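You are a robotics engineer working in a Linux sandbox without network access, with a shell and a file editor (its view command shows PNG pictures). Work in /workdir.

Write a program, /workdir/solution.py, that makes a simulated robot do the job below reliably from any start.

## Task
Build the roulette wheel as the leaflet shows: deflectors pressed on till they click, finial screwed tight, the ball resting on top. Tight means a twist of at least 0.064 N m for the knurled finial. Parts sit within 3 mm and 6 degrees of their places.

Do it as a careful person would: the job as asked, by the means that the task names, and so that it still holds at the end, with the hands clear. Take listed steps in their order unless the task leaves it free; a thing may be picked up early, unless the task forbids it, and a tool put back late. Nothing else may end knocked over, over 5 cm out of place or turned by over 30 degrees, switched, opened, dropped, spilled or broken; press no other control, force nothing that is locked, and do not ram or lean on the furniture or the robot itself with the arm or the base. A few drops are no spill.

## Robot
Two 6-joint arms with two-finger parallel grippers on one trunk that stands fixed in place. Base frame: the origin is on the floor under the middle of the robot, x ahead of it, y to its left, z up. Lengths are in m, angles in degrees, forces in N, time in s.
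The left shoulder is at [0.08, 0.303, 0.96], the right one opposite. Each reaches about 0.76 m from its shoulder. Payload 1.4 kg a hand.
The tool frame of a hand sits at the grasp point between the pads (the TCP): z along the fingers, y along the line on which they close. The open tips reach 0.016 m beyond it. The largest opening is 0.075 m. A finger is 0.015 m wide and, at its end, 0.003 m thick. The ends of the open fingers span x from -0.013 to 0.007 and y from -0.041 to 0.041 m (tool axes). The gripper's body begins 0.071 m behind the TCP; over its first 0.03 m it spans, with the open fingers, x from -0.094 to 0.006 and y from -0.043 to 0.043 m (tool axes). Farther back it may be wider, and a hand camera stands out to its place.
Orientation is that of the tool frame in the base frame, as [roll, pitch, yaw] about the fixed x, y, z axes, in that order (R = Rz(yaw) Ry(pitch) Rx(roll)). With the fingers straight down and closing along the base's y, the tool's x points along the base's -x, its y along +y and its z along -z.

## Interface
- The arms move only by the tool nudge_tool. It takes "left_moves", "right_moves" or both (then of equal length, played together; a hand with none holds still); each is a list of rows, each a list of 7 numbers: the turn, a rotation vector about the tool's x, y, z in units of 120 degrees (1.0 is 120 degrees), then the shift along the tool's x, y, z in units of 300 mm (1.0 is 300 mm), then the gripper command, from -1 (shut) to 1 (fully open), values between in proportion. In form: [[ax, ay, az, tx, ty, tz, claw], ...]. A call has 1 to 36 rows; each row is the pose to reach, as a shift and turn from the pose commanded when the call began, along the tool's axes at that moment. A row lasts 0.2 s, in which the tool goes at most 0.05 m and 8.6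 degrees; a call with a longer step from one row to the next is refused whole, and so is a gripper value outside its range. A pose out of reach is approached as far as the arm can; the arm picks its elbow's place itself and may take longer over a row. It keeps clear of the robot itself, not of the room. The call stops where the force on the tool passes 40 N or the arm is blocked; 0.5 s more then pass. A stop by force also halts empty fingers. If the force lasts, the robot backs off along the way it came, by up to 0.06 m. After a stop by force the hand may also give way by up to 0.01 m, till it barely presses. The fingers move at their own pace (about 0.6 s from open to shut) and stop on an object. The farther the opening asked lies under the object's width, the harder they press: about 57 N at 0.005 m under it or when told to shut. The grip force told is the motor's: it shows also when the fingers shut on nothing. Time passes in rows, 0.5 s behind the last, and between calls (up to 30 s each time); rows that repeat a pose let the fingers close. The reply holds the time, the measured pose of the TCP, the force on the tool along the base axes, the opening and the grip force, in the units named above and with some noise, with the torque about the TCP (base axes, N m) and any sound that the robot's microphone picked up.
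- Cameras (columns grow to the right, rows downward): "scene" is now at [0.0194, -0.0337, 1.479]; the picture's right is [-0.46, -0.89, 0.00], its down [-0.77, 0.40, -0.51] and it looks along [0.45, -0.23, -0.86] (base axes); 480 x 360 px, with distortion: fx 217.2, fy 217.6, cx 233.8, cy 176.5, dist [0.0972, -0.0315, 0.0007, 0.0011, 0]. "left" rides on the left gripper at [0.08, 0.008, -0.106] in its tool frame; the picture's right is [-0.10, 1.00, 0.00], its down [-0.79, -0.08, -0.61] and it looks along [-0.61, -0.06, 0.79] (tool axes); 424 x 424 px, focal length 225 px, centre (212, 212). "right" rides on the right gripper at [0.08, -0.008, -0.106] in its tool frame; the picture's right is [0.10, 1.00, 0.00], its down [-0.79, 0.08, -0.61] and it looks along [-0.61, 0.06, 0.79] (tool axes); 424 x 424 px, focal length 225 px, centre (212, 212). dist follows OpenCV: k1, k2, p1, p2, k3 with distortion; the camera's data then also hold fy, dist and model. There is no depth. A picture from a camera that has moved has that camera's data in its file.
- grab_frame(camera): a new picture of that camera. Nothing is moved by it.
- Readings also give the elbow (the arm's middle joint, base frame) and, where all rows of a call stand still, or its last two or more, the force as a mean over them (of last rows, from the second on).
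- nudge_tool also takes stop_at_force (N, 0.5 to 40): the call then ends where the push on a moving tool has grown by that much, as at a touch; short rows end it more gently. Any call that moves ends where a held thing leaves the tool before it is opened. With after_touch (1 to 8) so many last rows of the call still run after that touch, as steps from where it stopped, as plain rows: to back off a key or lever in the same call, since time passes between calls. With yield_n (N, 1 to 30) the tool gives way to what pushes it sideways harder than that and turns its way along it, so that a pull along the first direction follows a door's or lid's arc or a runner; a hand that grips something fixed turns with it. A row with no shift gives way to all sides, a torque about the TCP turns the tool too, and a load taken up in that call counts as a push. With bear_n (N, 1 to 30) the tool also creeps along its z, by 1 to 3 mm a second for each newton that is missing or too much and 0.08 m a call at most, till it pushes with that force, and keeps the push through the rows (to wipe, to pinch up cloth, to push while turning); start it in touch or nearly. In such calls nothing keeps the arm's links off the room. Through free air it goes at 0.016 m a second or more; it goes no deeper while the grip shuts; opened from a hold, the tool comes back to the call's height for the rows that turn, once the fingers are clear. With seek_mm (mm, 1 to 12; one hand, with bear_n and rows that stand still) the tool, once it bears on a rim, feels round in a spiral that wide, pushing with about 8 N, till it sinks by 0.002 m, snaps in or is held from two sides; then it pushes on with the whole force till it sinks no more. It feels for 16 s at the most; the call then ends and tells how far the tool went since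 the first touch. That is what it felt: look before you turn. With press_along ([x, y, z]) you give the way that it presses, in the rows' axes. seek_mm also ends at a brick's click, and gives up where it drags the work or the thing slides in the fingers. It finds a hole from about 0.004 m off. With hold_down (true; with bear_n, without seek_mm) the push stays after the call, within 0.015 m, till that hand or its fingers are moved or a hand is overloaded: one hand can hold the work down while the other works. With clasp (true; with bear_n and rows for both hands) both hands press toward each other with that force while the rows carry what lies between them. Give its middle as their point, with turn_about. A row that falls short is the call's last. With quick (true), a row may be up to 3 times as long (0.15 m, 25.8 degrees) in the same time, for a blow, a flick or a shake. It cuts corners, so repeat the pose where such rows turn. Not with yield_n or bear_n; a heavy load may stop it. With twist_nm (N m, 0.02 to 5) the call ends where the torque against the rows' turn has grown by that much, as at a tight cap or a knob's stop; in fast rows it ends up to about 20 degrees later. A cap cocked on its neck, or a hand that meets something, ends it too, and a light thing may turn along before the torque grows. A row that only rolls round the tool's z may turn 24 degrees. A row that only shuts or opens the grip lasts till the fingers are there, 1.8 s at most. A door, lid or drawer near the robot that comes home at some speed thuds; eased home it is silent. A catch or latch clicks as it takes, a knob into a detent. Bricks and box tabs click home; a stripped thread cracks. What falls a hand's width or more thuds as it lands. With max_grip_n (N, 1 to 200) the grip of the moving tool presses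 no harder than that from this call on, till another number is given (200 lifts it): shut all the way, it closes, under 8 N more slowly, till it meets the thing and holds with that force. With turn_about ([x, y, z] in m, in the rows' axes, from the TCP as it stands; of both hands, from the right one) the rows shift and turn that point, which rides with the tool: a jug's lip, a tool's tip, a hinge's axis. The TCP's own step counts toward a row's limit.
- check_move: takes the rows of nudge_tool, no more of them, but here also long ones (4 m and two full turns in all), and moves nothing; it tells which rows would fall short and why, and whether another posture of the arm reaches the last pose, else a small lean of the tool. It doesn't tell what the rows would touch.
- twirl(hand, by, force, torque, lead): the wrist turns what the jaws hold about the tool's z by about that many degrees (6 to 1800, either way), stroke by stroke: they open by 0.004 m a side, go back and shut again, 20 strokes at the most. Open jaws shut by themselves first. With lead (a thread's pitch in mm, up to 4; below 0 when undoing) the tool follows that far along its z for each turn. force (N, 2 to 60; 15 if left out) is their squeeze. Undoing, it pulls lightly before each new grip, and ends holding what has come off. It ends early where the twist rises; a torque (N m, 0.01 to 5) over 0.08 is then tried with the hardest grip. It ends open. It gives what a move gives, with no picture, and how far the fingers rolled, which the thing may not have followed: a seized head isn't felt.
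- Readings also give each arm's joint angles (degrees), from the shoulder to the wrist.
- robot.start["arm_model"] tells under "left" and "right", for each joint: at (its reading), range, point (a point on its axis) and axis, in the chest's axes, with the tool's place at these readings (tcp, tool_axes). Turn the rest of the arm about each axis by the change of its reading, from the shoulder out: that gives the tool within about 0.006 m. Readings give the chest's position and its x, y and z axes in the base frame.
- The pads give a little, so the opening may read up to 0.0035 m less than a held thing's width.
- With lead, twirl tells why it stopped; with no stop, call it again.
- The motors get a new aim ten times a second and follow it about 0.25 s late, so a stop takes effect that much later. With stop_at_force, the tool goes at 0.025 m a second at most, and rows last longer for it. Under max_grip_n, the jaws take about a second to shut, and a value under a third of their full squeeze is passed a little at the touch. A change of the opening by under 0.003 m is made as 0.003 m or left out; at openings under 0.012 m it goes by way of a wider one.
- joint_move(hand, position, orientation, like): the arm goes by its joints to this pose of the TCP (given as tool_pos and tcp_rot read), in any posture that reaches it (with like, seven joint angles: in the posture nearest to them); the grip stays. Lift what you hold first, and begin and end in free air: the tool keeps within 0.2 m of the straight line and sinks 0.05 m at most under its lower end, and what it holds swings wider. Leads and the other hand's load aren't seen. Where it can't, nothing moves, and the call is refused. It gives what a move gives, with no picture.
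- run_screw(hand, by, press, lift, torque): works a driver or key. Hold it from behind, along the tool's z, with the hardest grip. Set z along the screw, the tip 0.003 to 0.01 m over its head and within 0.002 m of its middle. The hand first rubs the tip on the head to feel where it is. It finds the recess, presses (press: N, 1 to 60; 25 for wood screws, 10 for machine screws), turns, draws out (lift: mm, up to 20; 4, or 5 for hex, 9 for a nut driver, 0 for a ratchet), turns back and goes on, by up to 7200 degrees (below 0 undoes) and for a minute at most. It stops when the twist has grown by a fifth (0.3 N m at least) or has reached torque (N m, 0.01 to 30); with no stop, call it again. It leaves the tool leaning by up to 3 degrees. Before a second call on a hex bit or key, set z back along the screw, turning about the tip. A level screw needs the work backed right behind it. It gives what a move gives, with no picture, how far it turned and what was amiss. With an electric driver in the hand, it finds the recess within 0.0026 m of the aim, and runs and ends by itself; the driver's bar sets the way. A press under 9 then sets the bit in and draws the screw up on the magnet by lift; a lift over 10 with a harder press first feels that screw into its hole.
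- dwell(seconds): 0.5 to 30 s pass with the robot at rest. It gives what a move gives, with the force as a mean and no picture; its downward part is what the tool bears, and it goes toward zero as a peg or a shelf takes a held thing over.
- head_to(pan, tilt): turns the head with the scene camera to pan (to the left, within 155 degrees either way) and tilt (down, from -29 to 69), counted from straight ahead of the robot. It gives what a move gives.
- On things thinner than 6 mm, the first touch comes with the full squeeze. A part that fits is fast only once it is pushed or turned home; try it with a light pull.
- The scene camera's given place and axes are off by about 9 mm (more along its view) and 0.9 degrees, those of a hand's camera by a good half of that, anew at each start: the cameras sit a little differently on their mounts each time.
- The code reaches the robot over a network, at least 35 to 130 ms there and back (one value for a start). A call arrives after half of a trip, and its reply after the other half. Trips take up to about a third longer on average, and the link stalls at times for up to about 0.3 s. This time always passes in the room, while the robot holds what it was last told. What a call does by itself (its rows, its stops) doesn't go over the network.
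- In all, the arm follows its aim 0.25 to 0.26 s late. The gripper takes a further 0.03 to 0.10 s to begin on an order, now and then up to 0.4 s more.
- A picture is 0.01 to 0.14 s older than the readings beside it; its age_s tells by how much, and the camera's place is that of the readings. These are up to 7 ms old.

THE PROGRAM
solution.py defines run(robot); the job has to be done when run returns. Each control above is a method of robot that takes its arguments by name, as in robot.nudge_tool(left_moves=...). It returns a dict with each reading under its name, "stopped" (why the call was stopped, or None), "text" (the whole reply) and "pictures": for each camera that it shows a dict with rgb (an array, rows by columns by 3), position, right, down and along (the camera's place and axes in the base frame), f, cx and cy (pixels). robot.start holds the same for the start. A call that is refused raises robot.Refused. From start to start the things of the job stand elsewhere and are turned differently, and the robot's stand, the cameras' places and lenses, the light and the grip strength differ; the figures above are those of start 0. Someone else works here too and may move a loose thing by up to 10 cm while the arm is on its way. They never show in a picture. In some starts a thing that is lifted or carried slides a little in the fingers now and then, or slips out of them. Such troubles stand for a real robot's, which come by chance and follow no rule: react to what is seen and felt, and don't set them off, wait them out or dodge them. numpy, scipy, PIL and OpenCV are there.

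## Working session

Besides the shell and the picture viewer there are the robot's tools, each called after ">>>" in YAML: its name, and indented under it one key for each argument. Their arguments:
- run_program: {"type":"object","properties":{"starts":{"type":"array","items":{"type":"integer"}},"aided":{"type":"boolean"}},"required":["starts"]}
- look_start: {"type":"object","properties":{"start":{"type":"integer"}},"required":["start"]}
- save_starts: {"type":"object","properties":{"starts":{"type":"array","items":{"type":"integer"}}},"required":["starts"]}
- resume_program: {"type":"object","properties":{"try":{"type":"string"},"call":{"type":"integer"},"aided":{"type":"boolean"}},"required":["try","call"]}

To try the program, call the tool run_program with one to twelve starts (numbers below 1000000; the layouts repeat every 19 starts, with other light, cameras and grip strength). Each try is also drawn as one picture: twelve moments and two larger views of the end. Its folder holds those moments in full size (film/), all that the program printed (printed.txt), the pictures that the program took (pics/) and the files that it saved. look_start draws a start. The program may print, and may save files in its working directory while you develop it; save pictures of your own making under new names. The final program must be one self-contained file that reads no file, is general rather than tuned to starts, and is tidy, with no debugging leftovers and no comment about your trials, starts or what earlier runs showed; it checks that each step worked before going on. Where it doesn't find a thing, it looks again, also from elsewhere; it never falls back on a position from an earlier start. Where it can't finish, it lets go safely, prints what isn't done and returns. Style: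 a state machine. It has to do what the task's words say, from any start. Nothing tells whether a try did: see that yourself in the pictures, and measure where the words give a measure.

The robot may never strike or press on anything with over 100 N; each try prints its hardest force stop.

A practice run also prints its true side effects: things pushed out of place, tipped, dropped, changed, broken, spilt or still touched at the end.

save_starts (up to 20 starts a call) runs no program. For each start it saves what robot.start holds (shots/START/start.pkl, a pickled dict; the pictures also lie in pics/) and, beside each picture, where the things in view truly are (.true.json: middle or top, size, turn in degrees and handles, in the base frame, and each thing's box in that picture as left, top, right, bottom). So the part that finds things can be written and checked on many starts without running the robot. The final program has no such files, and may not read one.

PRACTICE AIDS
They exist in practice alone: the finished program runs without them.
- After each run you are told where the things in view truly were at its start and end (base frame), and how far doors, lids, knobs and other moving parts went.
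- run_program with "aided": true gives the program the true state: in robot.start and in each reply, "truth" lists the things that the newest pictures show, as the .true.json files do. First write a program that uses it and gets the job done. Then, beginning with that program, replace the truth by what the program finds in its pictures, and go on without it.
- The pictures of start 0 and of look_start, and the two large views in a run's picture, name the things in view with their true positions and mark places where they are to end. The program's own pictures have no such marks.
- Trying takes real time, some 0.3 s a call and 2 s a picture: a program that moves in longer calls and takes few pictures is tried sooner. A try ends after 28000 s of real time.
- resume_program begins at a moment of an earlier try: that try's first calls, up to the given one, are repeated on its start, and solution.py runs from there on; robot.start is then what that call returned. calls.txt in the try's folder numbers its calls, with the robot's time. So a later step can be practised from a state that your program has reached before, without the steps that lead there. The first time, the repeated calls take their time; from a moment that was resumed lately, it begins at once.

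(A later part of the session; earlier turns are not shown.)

```bash
cd /workdir; cat src/c_models.py src/f_bench.py
```

```text
# ----------------------------------------------------------------- the kit, the leaflet, the hand

QUARTERS = np.arange(4) * math.pi / 2
PEG_RADIUS, PEG_BASE, SHOULDER, SPINDLE_TOP = 104 * MM, 50.4 * MM, 113 * MM, 124 * MM

DISH = Lathe((0, 0), (120, 0), (136, 15), (139, 40), (139, 60), (132, 65), (124.2, 62, 1),
             (122, 53), (87.5, 43.8, -1), (87.5, 8), (0, 8), sides=False)
SPINDLE = Lathe((0, 8), (5, 8), (5, 112), (3, 114), (3, 124), (0, 124), sides=False)
PEGS = [(Lathe((0, -1), (5.55, -1), (5.55, 0, 0), (0, 0)), pose(PEG_RADIUS * level(a) + PEG_BASE * UP))
        for a in QUARTERS]
BOWL = Shape(DISH, SPINDLE, *PEGS)
BARE_BOWL, PEGS_ALONE = Shape(DISH), Shape(*PEGS)
LEAFLET = Shape(Block(box((-210, 210), (-96.5, 96.5), (0,)) + box((-210, 210), (56.5,), (265,)), 0.02))
PLATE = Shape(Block(grid([-1, 1], [-1, 1], [0.97, 1]) * PLATE_CORNER / MM, 0.02))

SPACER = Shape(Lathe((5.1, 0), (11.1, 0, 0), (11.2, 11.8, 0), (5.1, 11.4, -1)))
BEARING = Shape(Lathe((5, 0), (15.2, 0), (15.2, 10, 0), (11.9, 10, 0), (7.4, 10, 0), (4.9, 9.4, 0)))
WHEEL = Shape(Lathe((5, 0), (85, 0, 0), (85, 10, 0), (48.5, 10, 0), (12.2, 10), (12.2, 34, 0), (5, 34, 0)))
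CONE = Shape(Lathe((12.3, 0), (49, 0), (49, 2, 0), (18.3, 16, 0), (17.3, 28, 0), (12.3, 28, 0)))
TURRET = Shape(Lathe((5.2, 0), (18, 0, 0), (18, 2, 0), (10.7, 7.4, 0), (10.7, 21), (14.2, 23.5), (14.2, 25, 0),
                     (5.2, 25, 0)))
CROSS = Shape(
    Lathe((5.4, 0), (11, 0, 0), (11, 11, 0), (5.4, 11, 0)),
    *[(Lathe((0, 10), (2.5, 10), (2.5, 37), (0, 37)), pose(5.5 * MM * UP, swing_onto(UP, level(a))))
      for a in QUARTERS + math.pi / 4],
    *[(Ball(5), pose(40 * MM * level(a) + 5.5 * MM * UP)) for a in QUARTERS + math.pi / 4])
COLLAR = Shape(Lathe((5.3, 0), (9.9, 0, 0), (10, 6.9, 0), (5.3, 6.7, 0)))
FINIAL = Shape(Lathe((3, 0, 0), (8.8, 0, 0), (13.05, 2.4, 0), (13.05, 18.3, 0), (9, 24, 0), (5.6, 24, 0), (0, 18),
                     (0, 14), (3, 14)))
BALL = Shape((Ball(8.1, 1), at_mm(0, 0, 8)))
STAND = Shape(Lathe((0, 0), (16, 0), (16, 4, 0), (7.3, 4, 0), (7.3, 12, 0), (0, 9)))


def diamond(length, flank, width, height):
    return box((-length, length), (0,), (height,)) + box((-flank, flank), (-width, width), (height,))


DEFLECTOR = Shape(Block(diamond(12.7, 4.1, 6.2, 0) + diamond(12.7, 4.1, 6.2, 7) + diamond(9.3, 2.9, 4.4, 10.3)))

# The hand, in the tool's frame; a finger's y counts from its pad.
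FULL_OPENING, TIP = 0.075, 0.016
FINGER = Block([(6.4, 0, 16), (6.4, 3, 16), (-7.2, 0, 16), (-7.2, 3, 16), (6, 7.5, -11), (6, 23, -48),
                (9.4, 22, -56), (6, 0, -56), (-62, 0, -48), (-62, 20, -52)])
FINGER_LINES = np.array([[(5.8, 3.2, 13.4), (5.8, 6.8, -6.8)], [(5.8, 8.7, -13.8), (5.85, 21.25, -44.0)],
                         [(6.6, 22.45, -49.1), (9.0, 21.3, -54.2)], [(3.0, -0.4, 14.25), (-4.5, -0.2, 14.4)],
                         [(-9.6, -0.05, 11.75), (-40.3, 1.5, -23.4)]]) * MM
PALM_LINE = np.array([(4.4, -19, -75), (4.6, 34, -75)]) * MM
PALM = Block(box((-94, 6), (-46, 46), (-58, -101)), 8 * MM)
MOTOR = Block(box((-74, -14), (-30, 30), (-101, -200)), 15 * MM)
CAMERA = Block(box((103.5,), (-10, 10), (-124, -136)) + box((92,), (-24, 24), (-110, -140))
               + box((70,), (-28, 28), (-100, -140)), 8 * MM)
CAMERA_BAR = Block(box((-14, 80), (-12, 12), (-110, -122)), 10 * MM)


def sides(points, opening):
    """Points of one finger, for both fingers."""
    return [(points + [0, opening / 2, 0]) * [1, sign, 1] for sign in (1, -1)]


def hand_points(opening):
    return np.vstack(sides(FINGER.points, opening) + [b.points for b in (PALM, MOTOR, CAMERA, CAMERA_BAR)]
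                     + [grid(np.arange(-80, 0, 14), np.arange(-35, 36, 14), [-68]) * MM])


@dataclass(eq=False)
class Thing:
    """A shape at a place: on the table, or relative to the arm or thing that carries it."""
    shape: Shape
    place: np.ndarray = None
    carrier: object = None
    name: str = 'bowl'

    @property
    def pose(self):
        return self.carrier.pose @ self.place if self.carrier else self.place

    @property
    def centre(self):
        return apply(self.pose, self.shape.centre[None])[0]

    def local(self, points):
        T = self.pose
        return (points - pos(T)) @ axes(T)

    def hides(self, points, eye):
        return self.shape.hides(self.local(points), self.local(eye))

    def hand_over(self, carrier):
        T = self.pose
        self.carrier, self.place = carrier, inv(carrier.pose) @ T if carrier else T


def clearance(points, things, enough=0.03):
    """The least distance from the things for each set of points, told up to `enough`."""
    least = np.full(points.shape[:-1], float(enough))
    for thing in things:
        near = norm(points - thing.centre) < thing.shape.reach + enough
        if near.any():
            least[near] = np.minimum(least[near], thing.shape.distance(thing.local(points[near])))
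    return least.min(-1)


def orange(image):
    """From 0 to 1: how much a colour is that of light wood."""
    r, g, b = np.moveaxis(image, -1, 0)
    return np.clip(np.minimum((g - b) / 0.15, (r - g) / 0.12) / (r + 25), 0, 1) * np.clip(r / 70, 0, 1)


def brass(image):
    r, g, b = np.moveaxis(image, -1, 0)
    return np.clip(np.minimum(g - b - 0.8 * (r - g), 2 * (r - g) + g - b) / (r + 15) / 0.22 - 0.25, 0, 1)


def red(image):
    r, g, b = np.moveaxis(image, -1, 0)
    return np.clip(np.minimum((r - 2 * g + np.minimum(g, b)) / 0.25, (r - b) / 0.15 - 1.3 * (r + 25)) / (r + 25), 0, 1)


def green(image):
    r, g, b = np.moveaxis(image, -1, 0)
    return np.clip((g - np.maximum(r, b)) / (g + 25) / 0.15 - 0.3, 0, 1)


def white(image):
    return np.log(image.min(-1) + 10) / 1.2


def jagged(image):
    """Bare metal has no colour of its own, but it shows corners and glints."""
    light = cv2.GaussianBlur(np.log(image.mean(-1) + 30), (0, 0), 0.8)
    corners = np.sqrt(np.maximum(cv2.cornerMinEigenVal(light, 5), 0))
    glint = cv2.dilate(light, np.ones((9, 9))) - cv2.medianBlur(np.uint8(40 * light), 41) / 40
    return np.clip((corners - 2 * np.median(corners)) / 0.04, 0, 1) * np.clip(glint / 0.12 - 0.4, 0, 1)


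@dataclass(eq=False)
class Kind:
    """A kind of part: how it looks, how it is held and where it goes.  Lengths are given in mm."""
    name: str
    shape: Shape
    paint: object          # its colour,
    ring: tuple            # and the radius and height of a circle on it that shows this colour
    least: float           # the score from which a fit counts
    width: float           # between the fingers
    lows: tuple            # how far above its base the fingertips may be
    seat: float            # the height of its base in the bowl
    gate: float = 124      # the top of what it goes over
    copies: int = 36       # in how many turns it looks alike
    yaws: tuple = (0,)     # the ways to grip it within one such turn, in degrees
    leans: tuple = ()      # how else than flat it may lie, in degrees
    floors: tuple = (0,)   # how high above the table it may rest
    grip: float = 200      # the hardest grip on it, in N

    def __post_init__(self):
        self.ring, self.width, self.lows, self.seat, self.gate, self.floors = (
            np.multiply(length, MM) for length in (self.ring, self.width, self.lows, self.seat, self.gate, self.floors))
        self.period = 2 * math.pi / self.copies
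        self.radius, self.height = norm(self.shape.points[:, :2]).max(), self.shape.points[:, 2].max()
        pitches = [*range(-35, 63, 4)] + [-90, -70, -50, 75, 90, 105, 120] * (90 in self.leans)
        self.yaw, self.pitch, low = (grid(self.yaws, pitches, self.lows) * [DEG, DEG, 1]).T
        self.sideways = abs(self.pitch - 13 * DEG) > 50 * DEG    # only for a part that lies on its side
        R, edge = hand_axes(self.yaw, self.pitch), 3 * MM * np.clip(self.pitch / (20 * DEG), -1, 1) * ~self.sideways
        rise = np.where(self.sideways, self.height / 2, low + (6.8 * MM - abs(edge)) * abs(np.sin(self.pitch)))
        tips = np.outer(rise, UP) - edge[:, None] * R[..., 0] + 6 * MM * self.sideways[:, None] * R[..., 2]
        self.pinch = low - self.lows[0]
        self.drop = max(0.0, 0.046 - self.seat - self.lows[0])    # any deeper, the spindle would meet the palm
        self.angles = wrap(np.linspace(0, 2 * math.pi, self.copies if self.copies > 1 else 36, endpoint=False))
        self.turns = upright((0, 0, 0), self.angles)
        self.grasps = self.turns[:, None] @ pose(tips - TIP * R[..., 2], R)

    def rests(self, place, flat):
        """The poses in which it may lie at a place on the table: flat, or else leaning."""
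        yaws = np.arange(0, self.period - DEG, 12 * DEG) if self.copies > 1 else [0]
        leaning = np.multiply(self.leans, DEG), np.arange(12) * 30 * DEG
        lean, yaw, floor = grid(*(([0], yaws) if flat else leaning), self.floors).T
        R = rot(np.outer(yaw, UP)) @ rot(np.outer(lean, [0, 1, 0]))
        T = pose(place - R @ self.shape.centre, R)
        return raised(T, TABLE + floor - apply(T, self.shape.points)[..., 2].min(-1))


# The plainest come first: what is found is masked in the search for the rest.
KINDS = {kind.name: kind for kind in (
    Kind('wheel', WHEEL, red, (62, 10), 0.38, 24.4, (16, 27), 30, copies=1),
    Kind('cone', CONE, orange, (30, 10), 0.65, 35, (18,), 40, gate=64, leans=(9,)),
    Kind('turret', TURRET, brass, (9, 13), 0.4, 28, (14,), 68, leans=(9, 24, 90)),
    Kind('finial', FINIAL, brass, (7, 12), 0.4, 26.2, (5,), 113, leans=(24, 90)),
    Kind('bearing', BEARING, red, (10, 10), 0.55, 30, (2.5,), 20),
    Kind('collar', COLLAR, red, (7.5, 7), 0.65, 20, (2,), 104),
    Kind('ball', BALL, white, (3, 16), 1.15, 16, (5,), 134.8, gate=134.8, floors=(10, 0), grip=16),
    Kind('spacer', SPACER, white, (8, 12), 0.8, 22, (2.5,), 8, leans=(90,)),
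    Kind('cross', CROSS, jagged, (9, 10), 0.3, 22.2, (2.5,), 93, copies=4),
    Kind('deflector', DEFLECTOR, jagged, (5, 7), 0.24, 12.4, (2,), 50.2, gate=56.2, copies=2, yaws=(0, 36, -36)))}


class Part(Thing):
    def __init__(self, kind):
        super().__init__(kind.shape)
        self.kind, self.name = kind, kind.name
        self.grasp = self.gripped = None
        self.inspected, self.tried = False, []    # looked at closely where it lies; the closing lines tried there

    @property
    def askew(self):
        return tilt_of(self.pose) > 4 * DEG and self.name != 'ball'


# ------------------------------------------------------------------------- the bench and its motions

class Bench:
    """What is known of the table, and the moves and looks that do not touch anything."""
    PARKED = np.array([55, -20, 100, 80, 0, 0]) * DEG
    HINT = 0.65    # From this share of a kind's least score, a fit is worth another look.

    def __init__(self, robot):
        self.robot = robot
        self.calibration = Calibration()
        self.arms = [Arm(robot, side, self.calibration) for side in ('right', 'left')]
        self.bowl, self.leaflet, self.stand = Thing(BOWL), Thing(LEAFLET, name='leaflet'), Thing(STAND, name='stand')
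        self.parts = [Part(kind) for kind in KINDS.values() for _ in range(4 if kind.name == 'deflector' else 1)]
        self.leads, self.suspects, self.mistaken, self.bad_spots = [], [], {}, []
        self.ground, self.border = [], None
        self.working = None
        self.calibrated = set()
        self.bowl_found = False
        self.random = np.random.default_rng(0)

    def things(self, *without):
        """All that stands on the table."""
        return [thing for thing in [self.bowl, self.leaflet, self.stand] + self.parts
                if thing.place is not None and thing not in without and thing.carrier not in self.arms]

    def loose(self, *without):
        return [part for part in self.parts if part in self.things(*without) and not part.carrier]

    # ---- moving through the air

    def parking(self, arm):
        return self.PARKED * [arm.sign, 1, 1, 1, 1, 1]

    def use(self, arm):
        """One arm works at a time; the other waits out of the way."""
        if self.working not in (None, arm):
            self.travel(self.working, self.calibration.hand(self.working, self.parking(self.working)))
        self.working = arm

    def detours(self, arm, T):
        """Postures above a pose and nearer to the shoulder, with what each costs."""
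        up, back = grid([0, 0.03, 0.07, 0.12, 0.18], [0, 0.03, 0.08, 0.16]).T
        inward = -level(heading(pos(T) - arm.chain.base))
        q = arm.joints_for(pose(pos(T) + np.outer(up, UP) + np.outer(back, inward), axes(T)))
        usable = arm.chain.slack(q) > min(2 * DEG, arm.chain.slack(q[0]) - 1e-6)
        strain = np.maximum(arm.chain.strain(q) - arm.chain.strain(q[0]), 0)
        return q[usable], (up + 1.3 * back + 0.2 * strain)[usable]

    def travel(self, arm, goal, margin=0.022, pace=1.0):
        """Takes the hand to a true pose, over and round whatever is in the way."""
        self.use(arm)
        things = self.things()

        def room(q):
            return arm.clearance(self.calibration.hand(arm, q), things, floor=0.025)

        def is_free(a, b, least):
            count = 3 + int(abs(b - a).max() / (2.5 * DEG))
            return np.all(room(np.linspace(a, b, count)) > least)

        (exits, exit_costs), (entries, entry_costs) = self.detours(arm, arm.pose), self.detours(arm, goal)
        first, last = exits[0], entries[0]
        if arm.chain.slack(last) < 0:
            raise Trouble('a pose is out of reach')
        near_start, near_goal = (min(margin, room(q) - 2 * MM) for q in (first, last))
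        short = norm(pos(goal) - pos(arm.pose)) < 0.08
        if is_free(first, last, min(near_start, near_goal) if short else margin):
            return arm.swing(last, pace=pace)
        exit_room, entry_room = room(exits), room(entries)
        for k in np.argsort(np.add.outer(exit_costs, entry_costs), axis=None):
            i, j = divmod(k, len(entries))
            if (min(exit_room[i], entry_room[j]) > margin and is_free(first, exits[i], near_start)
                    and is_free(entries[j], last, near_goal) and is_free(exits[i], entries[j], margin)):
                for q in [exits[i]] * bool(i) + [entries[j]] * bool(j):
                    arm.swing(q, pace)
                return arm.swing(last, pace)
        raise Trouble('no free way for the hand')

    # ---- looking

    def viewpoints(self, arm, target, distance, yaw=None, pitch=0.0, aim=18 * DEG):
        """Hand poses from which the camera sees the target below the fingers, the best first."""
        radial = heading(target - arm.chain.base)
        turn, tip, farther = grid(steps(120, 10) * DEG, np.arange(0, 61, 6) * DEG, [1, 1.2, 1.5, 2]).T
        R = hand_axes(radial + turn, tip)
        ray = np.array([-math.sin(aim), 0, math.cos(aim)])
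        T = pose(target - np.einsum('nij,nj->ni', R, pos(arm.mount) + np.outer(distance * farther, ray)), R)
        q = arm.joints_for(T)
        order = np.argsort(abs(wrap(radial + turn - (radial if yaw is None else yaw))) + 2 * abs(tip - pitch)
                           + 3 * farther + arm.chain.strain(q))
        screens = [Thing(BARE_BOWL, self.bowl.pose), Thing(PLATE, np.eye(4)), self.leaflet]
        for k in order[(arm.chain.slack(q[order]) > 6 * DEG) & (q[order, 2] > 38 * DEG)]:
            eye = pos(T[k] @ arm.mount)
            if (not any(screen.hides(target[None], eye)[0] for screen in screens)
                    and arm.clearance(T[k], self.things(), floor=0.025) > 0.022):
                yield T[k]

    def look_at(self, arm, target, distance, **wishes):
        for T in self.viewpoints(arm, target, distance, **wishes):
            self.travel(arm, T)
            return arm.view()
        raise Trouble('no place to look from')

    def arm_for(self, place):
        """The arm that is best put to look at a place, ready to do so."""
        arm = min(self.arms, key=lambda arm: arm.distance(place) - 0.1 * (arm is self.working)
                  - 0.1 * (arm in self.calibrated) + 0.3 * (arm.distance(place) > 0.68))
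        self.calibrate(arm)
        return arm

    def accept(self, view, thing, found, least):
        """Takes a fit into the calibration, if it is good and no great surprise."""
        surprise = self.calibration.surprise(view, thing, found)
        trace('see', thing.name, found.score, found.count, surprise, gap(found.pose, thing.pose) / spread(MM, DEG))
        if found.score < least or found.count < 15 or surprise > 30:
            return False
        self.calibration.learn(view, thing, found)
        return True

    def see_bowl(self, view):
        doubt, prior = self.calibration.doubt(view, self.bowl), self.bowl.pose
        others = [part for part in self.parts if part.carrier]
        start = search(view, BARE_BOWL, prior, doubt, others).pose
        play = min(3 / math.sqrt(np.linalg.inv(doubt)[5, 5]), math.pi / 4)
        if play > 2.5 * DEG:
            turns = steps(play, 0.25 * DEG)
            pegs = view.outline(PEGS_ALONE, start, whole=True)
            scores = view.score(pegs, start @ upright((0, 0, 0), turns), 1) - 0.1 * (turns / play) ** 2
            start = start @ upright((0, 0, 0), turns[scores.argmax()])
        return self.accept(view, self.bowl, fit([(view, BOWL)], start, prior, doubt, (2, 1.5), others), 0.6)

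    def see(self, view, thing, slack=0.0):
        """Tells whether a view shows a thing at about its place, and learns from that."""
        if self.bowl in (thing, thing.carrier):
            return self.see_bowl(view)

        def best_fit():
            return search(view, thing.shape, thing.pose, self.calibration.doubt(view, thing), self.things(thing))

        if thing not in self.parts:
            return self.accept(view, thing, best_fit(), 0.7)
        found = judged(view, thing.kind, best_fit())
        if found.score > thing.kind.least and found.count >= 15 and self.calibration.surprise(view, thing, found) > 12:
            trace('nudged', thing.name)
            self.calibration.loosen(thing)
            found = judged(view, thing.kind, best_fit())
        seen = self.accept(view, thing, found, thing.kind.least - slack)
        if seen and thing.name == 'wheel':
            thing.place = thing.place @ upright((0, 0, 0), wheel_turn(view, thing.pose))
        return seen

    def check_bowl(self, view):
        """The bowl must show at its place, unless the wheel in the hand hides most of it."""
        held = [view.arm.held] if view.arm.held else []
        if not self.see_bowl(view) and len(view.outline(BOWL, self.bowl.pose, held)) > 80:
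            self.bowl_found = False
            raise Trouble('the bowl is not where it was')

    def close_view(self, arm, part, turn=0.0):
        return self.look_at(arm, part.centre, 0.17 + part.kind.radius, yaw=heading(part.centre - arm.chain.base) + turn)

    def see_held(self, view):
        """Finds how the part lies between the fingers."""
        part, turn = view.arm.held, np.kron(np.eye(2), axes(view.hand))
        prior = view.hand @ part.gripped
        play = turn @ variances(np.array([1.5, 0.4, 1.0]) * MM, np.array([0.4, 0.5, 1.5]) * DEG) @ turn.T
        found = search(view, part.shape, prior, play + misreading(view.eye, part))
        doubt = play + misreading(view.eye, part, 5)
        part.place = inv(view.hand) @ moved(prior, play @ np.linalg.solve(doubt, gap(found.pose, prior)))
        if part.name == 'wheel':
            turn = upright((0, 0, 0), wheel_turn(view, view.hand @ part.place))
            part.place, part.gripped = part.place @ turn, part.gripped @ turn
        trace('held', found.score, found.count, gap(part.place, part.gripped) / spread(MM, DEG))
        return found.score

    # ---- finding the bowl

    def park(self):
        """Takes both arms up and aside, before anything is known of the table."""
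        for arm in self.arms:
            arm.glide(raised(arm.read, max(1.04 - arm.read[2, 3], 0.001)))
            arm.swing(self.parking(arm))

    def head_look(self, pan, tilt):
        self.robot.head_to(pan=float(pan), tilt=float(tilt))
        return head_view(self.robot.grab_frame(camera='scene')['pictures']['scene'])

    def spot_bowl(self):
        """The bowl and the leaflet, as the head's camera sees them."""
        self.use(None)
        first = self.robot.start['head pan, tilt'][0]
        for turn in (0, -30, 30, -60, 60):
            view = self.head_look(first + turn, 50)
            place, score = spot_bowl(view)
            if score > 0.42:
                if self.calibrated:
                    return place, self.leaflet.pose
                leaflet, contrast = spot_leaflet(view, place)
                if contrast > 0.25:
                    return place, leaflet
        raise Trouble('the bowl and the leaflet were not found')

    def find_bowl(self):
        """Finds the bowl from afar, then exactly.  At first, its side that faces the leaflet is the back."""
        place, leaflet = self.spot_bowl()
        if not self.calibrated:
            self.calibration.put(self.leaflet, leaflet, standing(0.015, 3 * DEG))
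        front = self.bowl if self.calibrated else self.leaflet
        self.calibration.put(self.bowl, upright([*place[:2], TABLE], heading(front.pose[:, 0])),
                             standing(0.015, 12 * DEG))
        if self.calibrated:
            arm = min(self.calibrated, key=lambda arm: arm.distance(place))
            if not self.see_bowl(self.look_at(arm, place + 0.05 * UP, 0.27, pitch=10 * DEG)):
                raise Trouble('the bowl is not where it seemed to be')
        else:
            self.arm_for(place)
            self.leaflet.place = moved(leaflet, [*(pos(self.bowl.pose) - place)[:2], 0, 0, 0, 0])
        self.bowl_found = True

    def calibrate(self, arm):
        """Finds the camera's place on the hand and the arm's errors, from looks into the bowl."""
        if arm in self.calibrated:
            return
        self.use(arm)
        centre = pos(self.bowl.pose) + 0.05 * UP
        radial, views = heading(centre - arm.chain.base), []
        for turn, pitch, distance in ((0, 10, 0.27), (-50, 10, 0.24), (50, 10, 0.24), (0, 30, 0.23)):
            goal = next(self.viewpoints(arm, centre, distance, radial + turn * DEG, pitch * DEG), None)
            if goal is not None:
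                self.travel(arm, goal)
                views.append(arm.picture())
        saved, (arm.mount, score) = self.calibration.save(), fit_mount(arm.first_mount, views)
        if score < 0.4 or not all(self.see_bowl(view.without_hand()) for view in views):
            self.calibration.restore(saved)
            self.bowl_found = False
            raise Trouble(f'the {arm.side} camera did not see the bowl where it was')
        self.calibrated.add(arm)

    # ---- finding the parts

    def masked(self, view, *without):
        """The view with all known things left out, after learning from them."""
        for thing in self.things(*without):
            if not thing.carrier and view.share_in_sight(thing) > 0.3:
                self.see(view, thing)
        for thing in self.things(*without):
            self.mask(view, thing)
        return view

    def mask(self, view, thing):
        view.cover_shape(thing.shape, thing.pose, 3 if isinstance(thing, Part) else 5)
        if thing.name == 'ball':
            view.cover_shape(STAND, raised(thing.pose, -0.01))

    def scan(self, centre, radius, within):
        """Masked views that between them show the table round a place, from within some distance."""
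        cells = grid(centre[0] + steps(radius, 0.02), centre[1] + steps(radius, 0.02), [TABLE + 5 * MM])
        cells = cells[(norm(cells - centre) < radius) & (cells[:, 0] > 0.18) & (self.leaflet.local(cells)[:, 1] < -0.03)
                      & (np.minimum(*[arm.distance(cells) for arm in self.arms]) < 0.77)
                      & (clearance(cells[:, None], self.things()) > 0.015)]
        views, unaimed = [], norm(cells - centre) < 0.47
        while len(views) < 8 / within and unaimed.any():
            gain = (norm(cells[unaimed, None] - cells) < 0.1) @ (1.3 - norm(cells - centre) / radius)
            if views and gain.max() < 4:
                break
            target = cells[unaimed][gain.argmax()]
            unaimed &= norm(cells - target) > 0.06
            arm = self.arm_for(target)
            yaw = heading(target - arm.chain.base) + self.random.uniform(-40, 40) * DEG * (self.border is not None)
            goals = self.viewpoints(arm, target, min(0.26, 0.7 * within), yaw)
            goal = next((T for T in goals if T[2, 3] > TABLE + 0.07), None)
            if goal is not None:
                self.travel(arm, goal)
                view = self.masked(arm.view())
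                shown = view.shows(view.project(cells[:, None] + 0.01 * level(QUARTERS))).all(1)
                unseen = ~(view.takes_in(cells, within) & shown)
                cells, unaimed, views = cells[unseen], unaimed[unseen], views + [view]
                trace('scan', arm.side, target, len(cells))
        return views

    def look_for(self, kind, views):
        """Looks for the lost parts of a kind in the views, and in the close ones that are added on the way."""
        lost = [part for part in self.parts if part.kind is kind and part.place is None]
        tried, searched = list(self.mistaken.get(kind, [])), 0
        while lost and searched < len(views) < 50:
            sightings = [(view, view.spot(kind, place)) for view in views[searched:]
                         for place in likely_places(view.without_hand(), kind, 8 if kind.paint is jagged else 3)]
            searched = len(views)
            for view, found in sorted(sightings, key=lambda sighting: -sighting[1].score):
                view.recall()
                T = view.hand @ found.pose
                if (lost and found.score > self.HINT * kind.least and all(norm(pos(T) - at) > 0.012 for at in tried)
                        and view.shows(view.project(apply(T, kind.shape.centre[None])))[0]):
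                    tried.append(pos(T))
                    if self.confirm(lost[-1], T, view, views):
                        lost.pop()

    def look_for_parts(self, centre, radius, within):
        """Looks for the parts whose places are unknown, round a place."""
        views = self.scan(centre, radius, within)
        for kind in KINDS.values():
            self.look_for(kind, views)
        self.ground += [apply(thing.pose, thing.shape.points)[:, :2] for thing in self.things()]
        self.border = ConvexHull(np.vstack(self.ground)).equations

    def sighted(self, view, part, T):
        """Starts afresh with a part that a view seems to show at this pose."""
        self.put(part, T, 0.03)
        found = fit([(view, part.shape)], T, part.pose, self.calibration.doubt(view, part), (1.5, 1.5))
        self.accept(view, part, found, 0)

    def confirm(self, part, T, first, views):
        """Takes a part to be where the first view seems to show it, if two more or a close one agree."""
        self.put(part, T, 0.03)
        saved = self.calibration.save()
        self.sighted(first, part, T)
        others = [view for view in views if view is not first and view.share_in_sight(part) > 0.6]
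        votes = [self.see(view, part) for view in sorted(others, key=lambda view: norm(view.eye - part.centre))[:3]]
        trace('try', part.name, part.centre, tilt_of(part.pose) / DEG, votes)
        confirmed = votes.count(True) > 1 and not part.askew
        try:
            for turn in () if confirmed else (0, 50 * DEG):
                view = self.masked(self.close_view(first.arm, part, turn), part)
                found = view.spot(part.kind, part.centre * [1, 1, 0] + TABLE * UP)
                trace('close', found.score)
                if found.score > part.kind.least:
                    self.sighted(view, part, view.hand @ found.pose)
                confirmed = found.score > part.kind.least or self.see(view, part)
                if confirmed:
                    views.append(view)
                if confirmed or found.score < self.HINT * part.kind.least:
                    break
        except Trouble as trouble:
            print(f'No close look at a possible {part.name}: {trouble}')
        if not confirmed:
            self.calibration.restore(saved)
            part.place = None
            return False
        trace('found', part.name, part.centre, tilt_of(part.pose) / DEG)
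        for view in views:
            view.recall()
            self.mask(view, part)
        return True

    def put(self, part, T, shift):
        """Notes that a part lies on the table at about this pose; flat, unless it plainly leans."""
        part.inspected, part.tried = False, []
        turn = 12 * DEG if 1 < part.kind.copies < 36 else 0.1 * DEG
        if tilt_of(T) > 4 * DEG:
            return self.calibration.put(part, T, variances([shift, shift, 3 * MM, 4 * DEG, 4 * DEG, 4 * DEG]))
        floors = TABLE + part.kind.floors
        self.calibration.put(part, upright([*pos(T)[:2], floors[abs(floors - T[2, 3]).argmin()]], heading(T[:, 0])),
                             standing(shift, turn, np.ptp(floors) / 2))
```

```bash
cd /workdir; cat src/h_handling.py src/z_machine.py
```

```text
# ------------------------------------------------------------------------------------- handling

@dataclass
class Carry:
    """Which arm takes which part by which grasp, and the pose in which the part is to end."""
    cost: float
    part: Part = None
    arm: Arm = None
    grasp: tuple = None
    goal: np.ndarray = None
    seat: np.ndarray = None    # With a seat, the goal is in the bowl's frame; without, on the table.
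    fast: bool = False         # A deflector has clicked, or a finial has taken the twist.


class Handler(Bench):
    """Plans how to carry parts, picks them up and sets them down.

    Costs of grasps are tables like a kind's grasps: a row for each turn in which the part is
    shaped alike.  A part that is taken by one grasp can be left by any other in the same column.
    """
    GAP, RAIL, RELAY_COST = 6 * MM, 0.045, 0.7

    def outside(self, points):
        """How far points lie outside the part of the table that the things stood on."""
        return (points[..., :2] @ self.border[:, :2].T + self.border[:, 2]).max(-1)

    def room(self, hands, opening, things):
        """The hand's clearance at these poses; away from the things, the table may have a rail."""
        points = apply(hands, hand_points(opening))
        body = points[:, 2 * len(FINGER.points):]
        height = body[..., 2] - TABLE
        low = height < self.RAIL
        height[low] = np.minimum(height[low], 0.03 - self.outside(body[low]))
        return np.min([clearance(points, things, 0.012), height.min(-1) - 5 * MM,
                       10 * (points[..., 2].min(-1) - TABLE)], 0)

    def grasp_costs(self, arm, part, T, lift=0.05, gap=GAP, columns=True, without=()):
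        """What each grasp costs for the part at a pose and up to `lift` above; infinite if it fails."""
        hands, opening = T @ part.kind.grasps, part.kind.width + 2 * gap
        pitch, slope = np.arctan2(-hands[..., 2, 0], -hands[..., 2, 2]), abs(hands[..., 2, 1])
        usable = columns & (abs(pitch - 12 * DEG) < 52 * DEG) & (slope < 0.5)
        usable[usable] = arm.chain.slack(arm.chain.inverse(hands[usable])) > -8 * DEG
        costs = np.full(usable.shape, np.inf)
        if usable.any():
            hands, pitch, slope = hands[usable], pitch[usable], slope[usable]
            q = arm.joints_for(np.array([hands, raised(hands, lift)]))
            slack = arm.chain.slack(q).min(0)
            room = np.where(slack > 3 * DEG, 1.0, 0.0)
            for height in (0, 0.02):
                free = room > 0
                room[free] = np.minimum(room[free], self.room(raised(hands[free], height), opening,
                                                              self.things(part, *without)))
            posture = 0.1 * abs(q[0, :, 5]) + np.maximum(25 * DEG - slack, 0) + 0.3 * arm.chain.strain(q).max(0)
            tips = apply(hands, np.array([[0, opening / 2, TIP], [0, -opening / 2, TIP]]))
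            risk = 100 * np.maximum(6 * MM - room, 0) + 30 * np.maximum(self.outside(tips).max(-1), 0)
            costs[usable] = np.where(room > 0, abs(pitch) + np.maximum(-pitch, 0) + slope + posture + risk, np.inf)
        return costs + abs(part.kind.yaw) * (part.name == 'deflector') + 20 * part.kind.pinch

    def lying_on(self, part):
        """The loose parts that cover some of this one."""
        points = apply(part.pose, part.shape.points)
        return [other for other in self.loose(part)
                if other.askew and other.centre[2] > part.centre[2] and other.hides(points, part.centre + UP).any()]

    def take_costs(self, arm, part, without=()):
        costs = np.full(part.kind.grasps.shape[:2], np.inf)
        if part.carrier is arm:
            costs[part.grasp] = 0
        elif part.carrier not in self.arms and set(self.lying_on(part)) <= set(without):
            costs = self.grasp_costs(arm, part, part.pose, without=without)
            hands = part.pose @ part.kind.grasps
            for line in part.tried:
                costs += 2 * (hands[..., :3, 1] @ line) ** 6
            if not part.carrier:
                usable = np.isfinite(costs)
                costs[usable] += self.bowl.hides(pos(hands[usable] @ arm.mount), part.centre - 3 * MM * UP)
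        return costs

    def seat_costs(self, arm, part, seat):
        kind = part.kind
        costs = 2 * self.grasp_costs(arm, part, self.bowl.pose @ raised(seat, kind.drop),
                                     SPINDLE_TOP + 0.025 - kind.seat - kind.drop, 4 * MM)
        costs += 6 * np.maximum(kind.pitch - 30 * DEG, 0)
        if part.name == 'deflector':
            behind_spindle = abs(wrap(heading(pos(seat @ kind.grasps @ arm.mount)) - heading(pos(seat)))) > 155 * DEG
            costs += 2 * (behind_spindle & (kind.pitch > 20 * DEG))
        if part.name == 'finial':
            stroke = np.isfinite(costs).sum(0)
            costs += np.where(stroke > 6, 25 / np.maximum(stroke, 1), np.inf)
        return costs

    def turn_costs(self, part, seat):
        """What it costs to take a part in one of its turns and to leave it in another.

        The wheel may go on wrongly turned; it is then turned right on the spindle, stroke by stroke.
        """
        turn = part.kind.angles - part.kind.angles[:, None]
        miss = abs(wrap(turn, part.kind.period))
        costs = np.where(miss > DEG, 1 + 0.1 * miss, 0)
        if part.carrier is not self.bowl:
            return costs
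        now = heading((inv(seat) @ part.place)[:, 0])
        in_one_stroke = abs(wrap(turn - now)) < (100 * DEG if part.name == 'wheel' else DEG)
        return np.where(in_one_stroke & (miss < max(abs(now) - 20 * DEG, DEG)), costs + miss, np.inf)

    def plan_fitting(self, part, seat, takes, gives):
        """The best way to carry a part straight to its seat."""
        carries = []
        for arm in self.arms:
            totals = takes[arm][:, None] + gives[arm] + self.turn_costs(part, seat)[..., None]
            i, j, column = np.unravel_index(totals.argmin(), totals.shape)
            carries.append(Carry(totals.min(), part, arm, (i, column), seat @ part.kind.turns[j - i], seat))
        return min(carries, key=lambda carry: carry.cost)

    def free_spots(self, part, away):
        """Poses on the table with room round them, at least so far away from the part, in no order."""
        if part.name == 'ball' and part.carrier and self.stand.place is not None:
            return raised(self.stand.pose, part.kind.floors[0])[None]
        centre = pos(self.bowl.pose)
        spots = self.random.permutation(grid(centre[0] + steps(0.6, 0.015), centre[1] + steps(0.6, 0.015), [TABLE]))
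        spots = spots[(self.outside(spots) < 0.01 - part.kind.radius) & (norm(spots - part.centre) > away)]
        missed = [place for other in self.parts if other.place is None for place in self.mistaken.get(other.kind, [])]
        for bad in self.bad_spots + missed:
            spots = spots[norm(spots - bad) > 0.05 + part.kind.radius]
        taken = KDTree(np.vstack([apply(thing.pose, thing.shape.points)[:, :2] for thing in self.things(part)]))
        spots = spots[(taken.query(spots[:, :2])[0] > part.kind.radius + 0.018)
                      & (clearance(spots[:, None] + 0.02 * UP, [self.leaflet], 0.08) > 0.07)]
        return upright(spots, self.random.uniform(0, 2 * math.pi, len(spots)))

    def plan_relay(self, part, takes, gives=None, rest=np.eye(4)):
        """The best way to set a part down elsewhere, flat or as `rest` tells, and to go on from there."""
        def onward(T):
            if gives is None:
                return norm(pos(T) - pos(part.pose))
            costs = [(self.grasp_costs(arm, part, T, columns=worthwhile(gives[arm])).min(0) + gives[arm].min(0)).min()
                     for arm in self.arms]
            return min(*costs, 20 + 10 * norm(pos(T) - pos(self.bowl.pose)))

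        def worthwhile(costs):
            return costs.min(0) < costs.min() + (5 if tilt_of(part.pose) > 60 * DEG else 0.8)

        best, tried = Carry(np.inf), 0
        away = max(0.04 + part.kind.radius * (gives is None), (2 * part.kind.radius + 0.01) * part.askew)
        for T in self.free_spots(part, away)[:250] @ rest:
            for arm in self.arms:
                puts = self.grasp_costs(arm, part, T, columns=worthwhile(takes[arm]))
                totals = takes[arm].min(0) + puts.min(0) + self.RELAY_COST + 0.5 * (arm not in self.calibrated)
                column = totals.argmin()
                if totals[column] < best.cost:
                    i, j = takes[arm][:, column].argmin(), puts[:, column].argmin()
                    carry = Carry(totals[column] + onward(T), part, arm, (i, column), T @ part.kind.turns[j - i])
                    best, tried = min(best, carry, key=lambda carry: carry.cost), tried + 1
            if tried > (25 if best.cost < 20 else 60):
                break
        return best

    def plan(self, parts, seats):
        """The best next carry that brings one of the parts to one of the seats, or nearer to it."""
        takes = {part: {arm: self.take_costs(arm, part) for arm in self.arms} for part in parts}
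        gives = [{arm: self.seat_costs(arm, parts[0], seat) for arm in self.arms} for seat in seats]
        direct = [self.plan_fitting(part, seat, takes[part], give) for part in parts for seat, give in zip(seats, gives)
                  if not part.askew or part.carrier is self.bowl]
        best = min([Carry(np.inf)] + direct, key=lambda carry: carry.cost)

        def least(costs):
            return min(table.min() for table in costs.values())

        part, give = min(parts, key=lambda part: least(takes[part])), min(gives, key=least, default=None)
        if not np.isfinite(least(takes[part])) or part.carrier is self.bowl or (part.name == 'ball' and best.part):
            return best
        if give is None or best.cost > least(takes[part]) + least(give) + 2 * self.RELAY_COST:
            best = min(best, self.plan_relay(part, takes[part], give), key=lambda carry: carry.cost)
        return best if best.part else self.plan_turn(part, takes[part])

    def plan_turn(self, part, takes):
        """Lays a part that is on its side so that it can be stood up from there."""
        kind = part.kind
        if not kind.sideways.any() or (tilt_of(part.pose) < 60 * DEG and not part.carrier):
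            return Carry(np.inf)
        standing_up = np.where(kind.sideways | (kind.pitch > 55 * DEG), np.inf, np.zeros(kind.grasps.shape[:2]))
        lying = pose([-kind.height / 2, 0, kind.radius], rot([0, math.pi / 2, 0]))
        return self.plan_relay(part, takes, dict.fromkeys(self.arms, standing_up), lying)

    def in_the_way(self, parts):
        """A loose part without which one of these could be gripped."""
        for part in parts:
            loose = sorted(self.loose(part), key=lambda other: norm(other.centre - part.centre) - other.kind.radius)
            for without in [[other] for other in loose[:4]] + [loose[:2], loose[:4]]:
                if any(np.isfinite(self.take_costs(arm, part, without)).any() for arm in self.arms):
                    yield without[0]

    # ---- doing

    def inspect(self, part):
        """Looks closely at a part and at what stands round it; tells whether it is there."""
        arm = self.arm_for(part.centre)
        for turn in (0, 50, -50):
            view = self.close_view(arm, part, turn * DEG)
            if view.share_in_sight(self.bowl) > 0.4:
                self.check_bowl(view)
            if self.see(view, part) and (part.name != 'wheel' or green_pocket(view, part.pose) is not None):
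                self.suspects += [other for other in self.loose(part) if view.share_in_sight(other) > 0.8
                                  and not self.see(view, other) and not other.inspected
                                  and norm(other.centre - part.centre) < 0.08 + other.kind.radius]
                return True
        return False

    def steer(self, view, part):
        """Learns where a part is from the hand: from the part, or from the bowl if that hides it."""
        edges = [len(view.outline(part.shape, part.pose, screens)) for screens in ([self.bowl], [])]
        return self.see(view, part, 0.1) or edges[0] < 0.8 * edges[1] and self.see_bowl(view)

    def pick(self, carry):
        """Grips the part and lifts it, unless it is on its spindle already."""
        arm, part, kind = carry.arm, carry.part, carry.part.kind
        grasp, above = kind.grasps[carry.grasp], kind.height - kind.lows[0] + 8 * MM
        part.inspected = False
        part.tried.append((part.pose @ grasp)[:3, 1])
        self.calibrate(arm)
        self.travel(arm, raised(part.pose @ grasp, above + 0.03))
        arm.set_opening(kind.width + 2 * self.GAP + 3 * MM)
        for height in (above, 4 * MM, 0):
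            if not self.steer(arm.view(), part) and height > 4 * MM:
                self.suspects.append(part)
                raise Trouble(f'the {part.name} does not show under the hand')
            arm.settle(raised(part.pose @ grasp, height), within=0.8 * MM + height / 5)
            trace('settled', gap(arm.pose, raised(part.pose @ grasp, height)) / spread(MM, DEG))
        self.steer(arm.view(), part)
        arm.set_opening(0, max_grip_n=kind.grip)
        step = gap(inv(arm.pose) @ part.pose, inv(grasp))
        trace('gripped', arm.opening / MM, arm.reply[arm.side + '_gripper_force'], step / spread(MM, DEG))
        if abs(arm.opening + MM - kind.width) > 4 * MM:
            arm.set_opening(max(arm.opening, kind.width) + 2 * self.GAP)
            self.suspects.append(part)
            raise Trouble(f'the fingers did not close on the {part.name}')
        if part.askew:
            self.leads.append(pos(part.pose))
        if part.name == 'ball' and part.pose[2, 3] > TABLE + kind.floors.mean():
            self.calibration.put(self.stand, upright([*pos(part.pose)[:2], TABLE]), standing(2 * MM, DEG))
        threaded = part.carrier is self.bowl
        part.carrier, part.grasp, arm.held = arm, carry.grasp, part
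        part.place = part.gripped = moved(inv(grasp), step * [1, 0, 1, 0, 1, 0])
        if not threaded:
            arm.rise(0.04)
            self.check_grip(arm)

    def check_grip(self, arm):
        if arm.held and arm.opening < arm.held.kind.width - 6 * MM:
            part, arm.held = arm.held, None
            self.lose(part)
            raise Trouble(f'the {part.name} slipped out of the fingers')

    def lose(self, part):
        self.leads.append(pos(part.pose) * [1, 1, 0] + TABLE * UP)
        part.carrier = part.place = None

    def release(self, arm, gap):
        part, arm.held = arm.held, None
        arm.set_opening(arm.opening + 2 * gap)
        part.hand_over(self.bowl)

    def set_down(self, carry):
        arm, part = carry.arm, carry.part
        self.see_held(arm.view())
        T = carry.goal @ inv(part.place)
        self.travel(arm, raised(T, 0.04))
        self.check_grip(arm)
        self.bad_spots.append(pos(carry.goal))
        arm.settle(raised(T, 0.012), within=2 * MM)
        for depth in (3 * MM, 8 * MM, 13 * MM):
            arm.line(raised(T, -depth), touching=True)
            trace('down', gap(arm.pose, T) / spread(MM, DEG), arm.force)
            if arm.pose[2, 3] > T[2, 3] - depth + 3 * MM:
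                break
        if arm.pose[2, 3] > T[2, 3] + 7 * MM:
            raise Trouble(f'the {part.name} did not get down to the table')
        self.bad_spots.pop()
        arm.rise(0, touching=True)
        self.release(arm, self.GAP)
        self.put(part, pose([*pos(part.pose)[:2], carry.goal[2, 3]], axes(carry.goal)), 3 * MM)
        arm.rise(part.kind.height + 0.02)


# ---------------------------------------------------------------------------- the state machine

State = Enum('State', 'START FIND_BOWL SURVEY CHOOSE SEARCH INSPECT PICK SET_DOWN FIT VERIFY RECOVER FINISH END')


class Builder(Fitter):
    """Each state is the method of its name, and gives the next state."""
    ORDER = 'spacer', 'bearing', 'wheel', 'cone', 'turret', 'cross', 'collar', 'finial', 'ball'
    MOST_TROUBLES, MOST_CARRIES = 8, 12

    def __init__(self, robot):
        super().__init__(robot)
        pegs = [('deflector', PEG_RADIUS * level(angle)) for angle in QUARTERS]
        self.todo = [(KINDS[name], pose(place + KINDS[name].seat * UP))
                     for name, place in pegs + [(name, 0) for name in self.ORDER]]
        self.fitted = []
        self.carry = None
        self.troubles = self.carries = self.searches = 0

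    def run(self):
        state = State.START
        while state is not State.END:
            trace('STATE', state.name, len(self.todo), self.arms[0].reply['clock'])
            try:
                state = getattr(self, 'on_' + state.name.lower())()
            except (Trouble, self.robot.Refused) as trouble:
                print(f'{state.name}: {trouble}')
                self.troubles += 1
                state = State.END if state is State.FINISH else State.RECOVER
        print('Not done: ' + ', '.join(kind.name for kind, _ in self.todo) if self.todo else 'The wheel is built.')

    def on_start(self):
        self.park()
        return State.FIND_BOWL

    def on_find_bowl(self):
        self.find_bowl()
        return State.CHOOSE

    def on_survey(self):
        """Looks over the table; at once again and more closely, unless what is missing may lie under something."""
        first = self.border is None
        self.look_for_parts(pos(self.bowl.pose), 0.56, 0.46 if first else 0.33)
        missing = sum(part.place is None for part in self.parts)
        return State.SURVEY if first and missing > sum(part.askew for part in self.loose()) else State.CHOOSE

    def seats(self, kind):
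        return [seat for other, seat in self.todo if other is kind]

    def options(self, kind):
        """Carries in their order of rank: to lay flat what leans, for the next step, to clear its way."""
        for arm in self.arms:
            if arm.held:
                if arm.held.kind is kind and self.bowl_found and self.troubles < 2:
                    yield self.plan([arm.held], self.seats(kind))
                yield self.plan([arm.held], [])
                raise Trouble(f'no place for the {arm.held.name}')
        for part in self.loose():
            if part in self.suspects:
                yield Carry(np.inf, part)
        for part in self.loose():
            if part.askew:
                yield self.plan([part], self.seats(part.kind))
        wanted = [part for part in self.parts if part.kind is kind and part in self.things(*self.fitted)]
        if wanted:
            yield self.plan(wanted, self.seats(kind))
        for part in wanted:
            if not part.inspected:
                yield Carry(np.inf, part)
        for other in self.in_the_way(wanted):
            yield self.plan([other], [])

    def on_choose(self):
        if not self.todo or self.carries > self.MOST_CARRIES:
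            return State.FINISH
        holding = any(arm.held for arm in self.arms)
        if not self.bowl_found and not (holding and self.troubles > 1):
            return State.FIND_BOWL
        if self.border is None:
            return State.SURVEY
        if self.carry and self.carry.part.carrier is self.bowl and not self.carry.part.inspected:
            return State.VERIFY
        if self.leads and not holding:
            return State.SEARCH
        self.carry = carry = next((carry for carry in self.options(self.todo[0][0]) if carry.part), None)
        if carry is None:
            return State.SEARCH
        trace('carry', carry.part.name, carry.cost, carry.arm and carry.arm.side, carry.arm and (carry.part.kind.pitch[carry.grasp[1]] / DEG), 'seat' if carry.seat is not None else 'table', None if carry.goal is None else pos(carry.goal))
        if carry.part.carrier in self.arms:
            return State.SET_DOWN if carry.seat is None else State.FIT
        return State.PICK if carry.part.inspected else State.INSPECT

    def on_search(self):
        """Looks for missing parts where they may have got to, or else everywhere."""
        if self.leads:
            place = self.leads.pop()
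            if any(part.place is None for part in self.parts):
                self.look_for_parts(place, 0.15, 0.36)
            return State.CHOOSE
        self.searches += 1
        if self.searches > 1:
            self.mistaken.clear()
        return State.SURVEY if self.searches < 4 else State.FINISH

    def on_inspect(self):
        part = self.carry.part
        self.suspects = [other for other in self.suspects if other is not part]
        part.inspected = len(part.tried) < 4 and self.inspect(part)
        if not part.inspected:
            print(f'The {part.name} is not where it seemed to be.')
            self.mistaken.setdefault(part.kind, []).append(pos(part.pose))
            self.lose(part)
        return State.CHOOSE

    def on_pick(self):
        self.carries += 1
        self.pick(self.carry)
        return State.SET_DOWN if self.carry.seat is None else State.FIT

    def on_set_down(self):
        self.set_down(self.carry)
        return State.CHOOSE

    def on_fit(self):
        way = {'deflector': self.press_on, 'finial': self.screw_on, 'ball': self.lay_on}
        way.get(self.carry.part.name, self.slide_on)(self.carry)
        return State.VERIFY

    def on_verify(self):
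        if not self.is_home(self.carry):
            raise Trouble(f'the {self.carry.part.name} is not at its seat')
        self.fitted.append(self.carry.part)
        self.todo = [step for step in self.todo if step[1] is not self.carry.seat]
        self.troubles = self.carries = self.searches = 0
        return State.CHOOSE

    def on_recover(self):
        if self.troubles > self.MOST_TROUBLES:
            return State.FINISH
        if self.working:
            self.check_grip(self.working)
            self.working.rise(max(TABLE + SPINDLE_TOP + 0.05 - self.working.pose[2, 3], 0))
        return State.CHOOSE

    def on_finish(self):
        for arm in self.arms:
            carry = arm.held and self.plan([arm.held], [])
            if carry and carry.part:
                self.set_down(carry)
        self.use(None)
        return State.END


def run(robot):
    Builder(robot).run()
```

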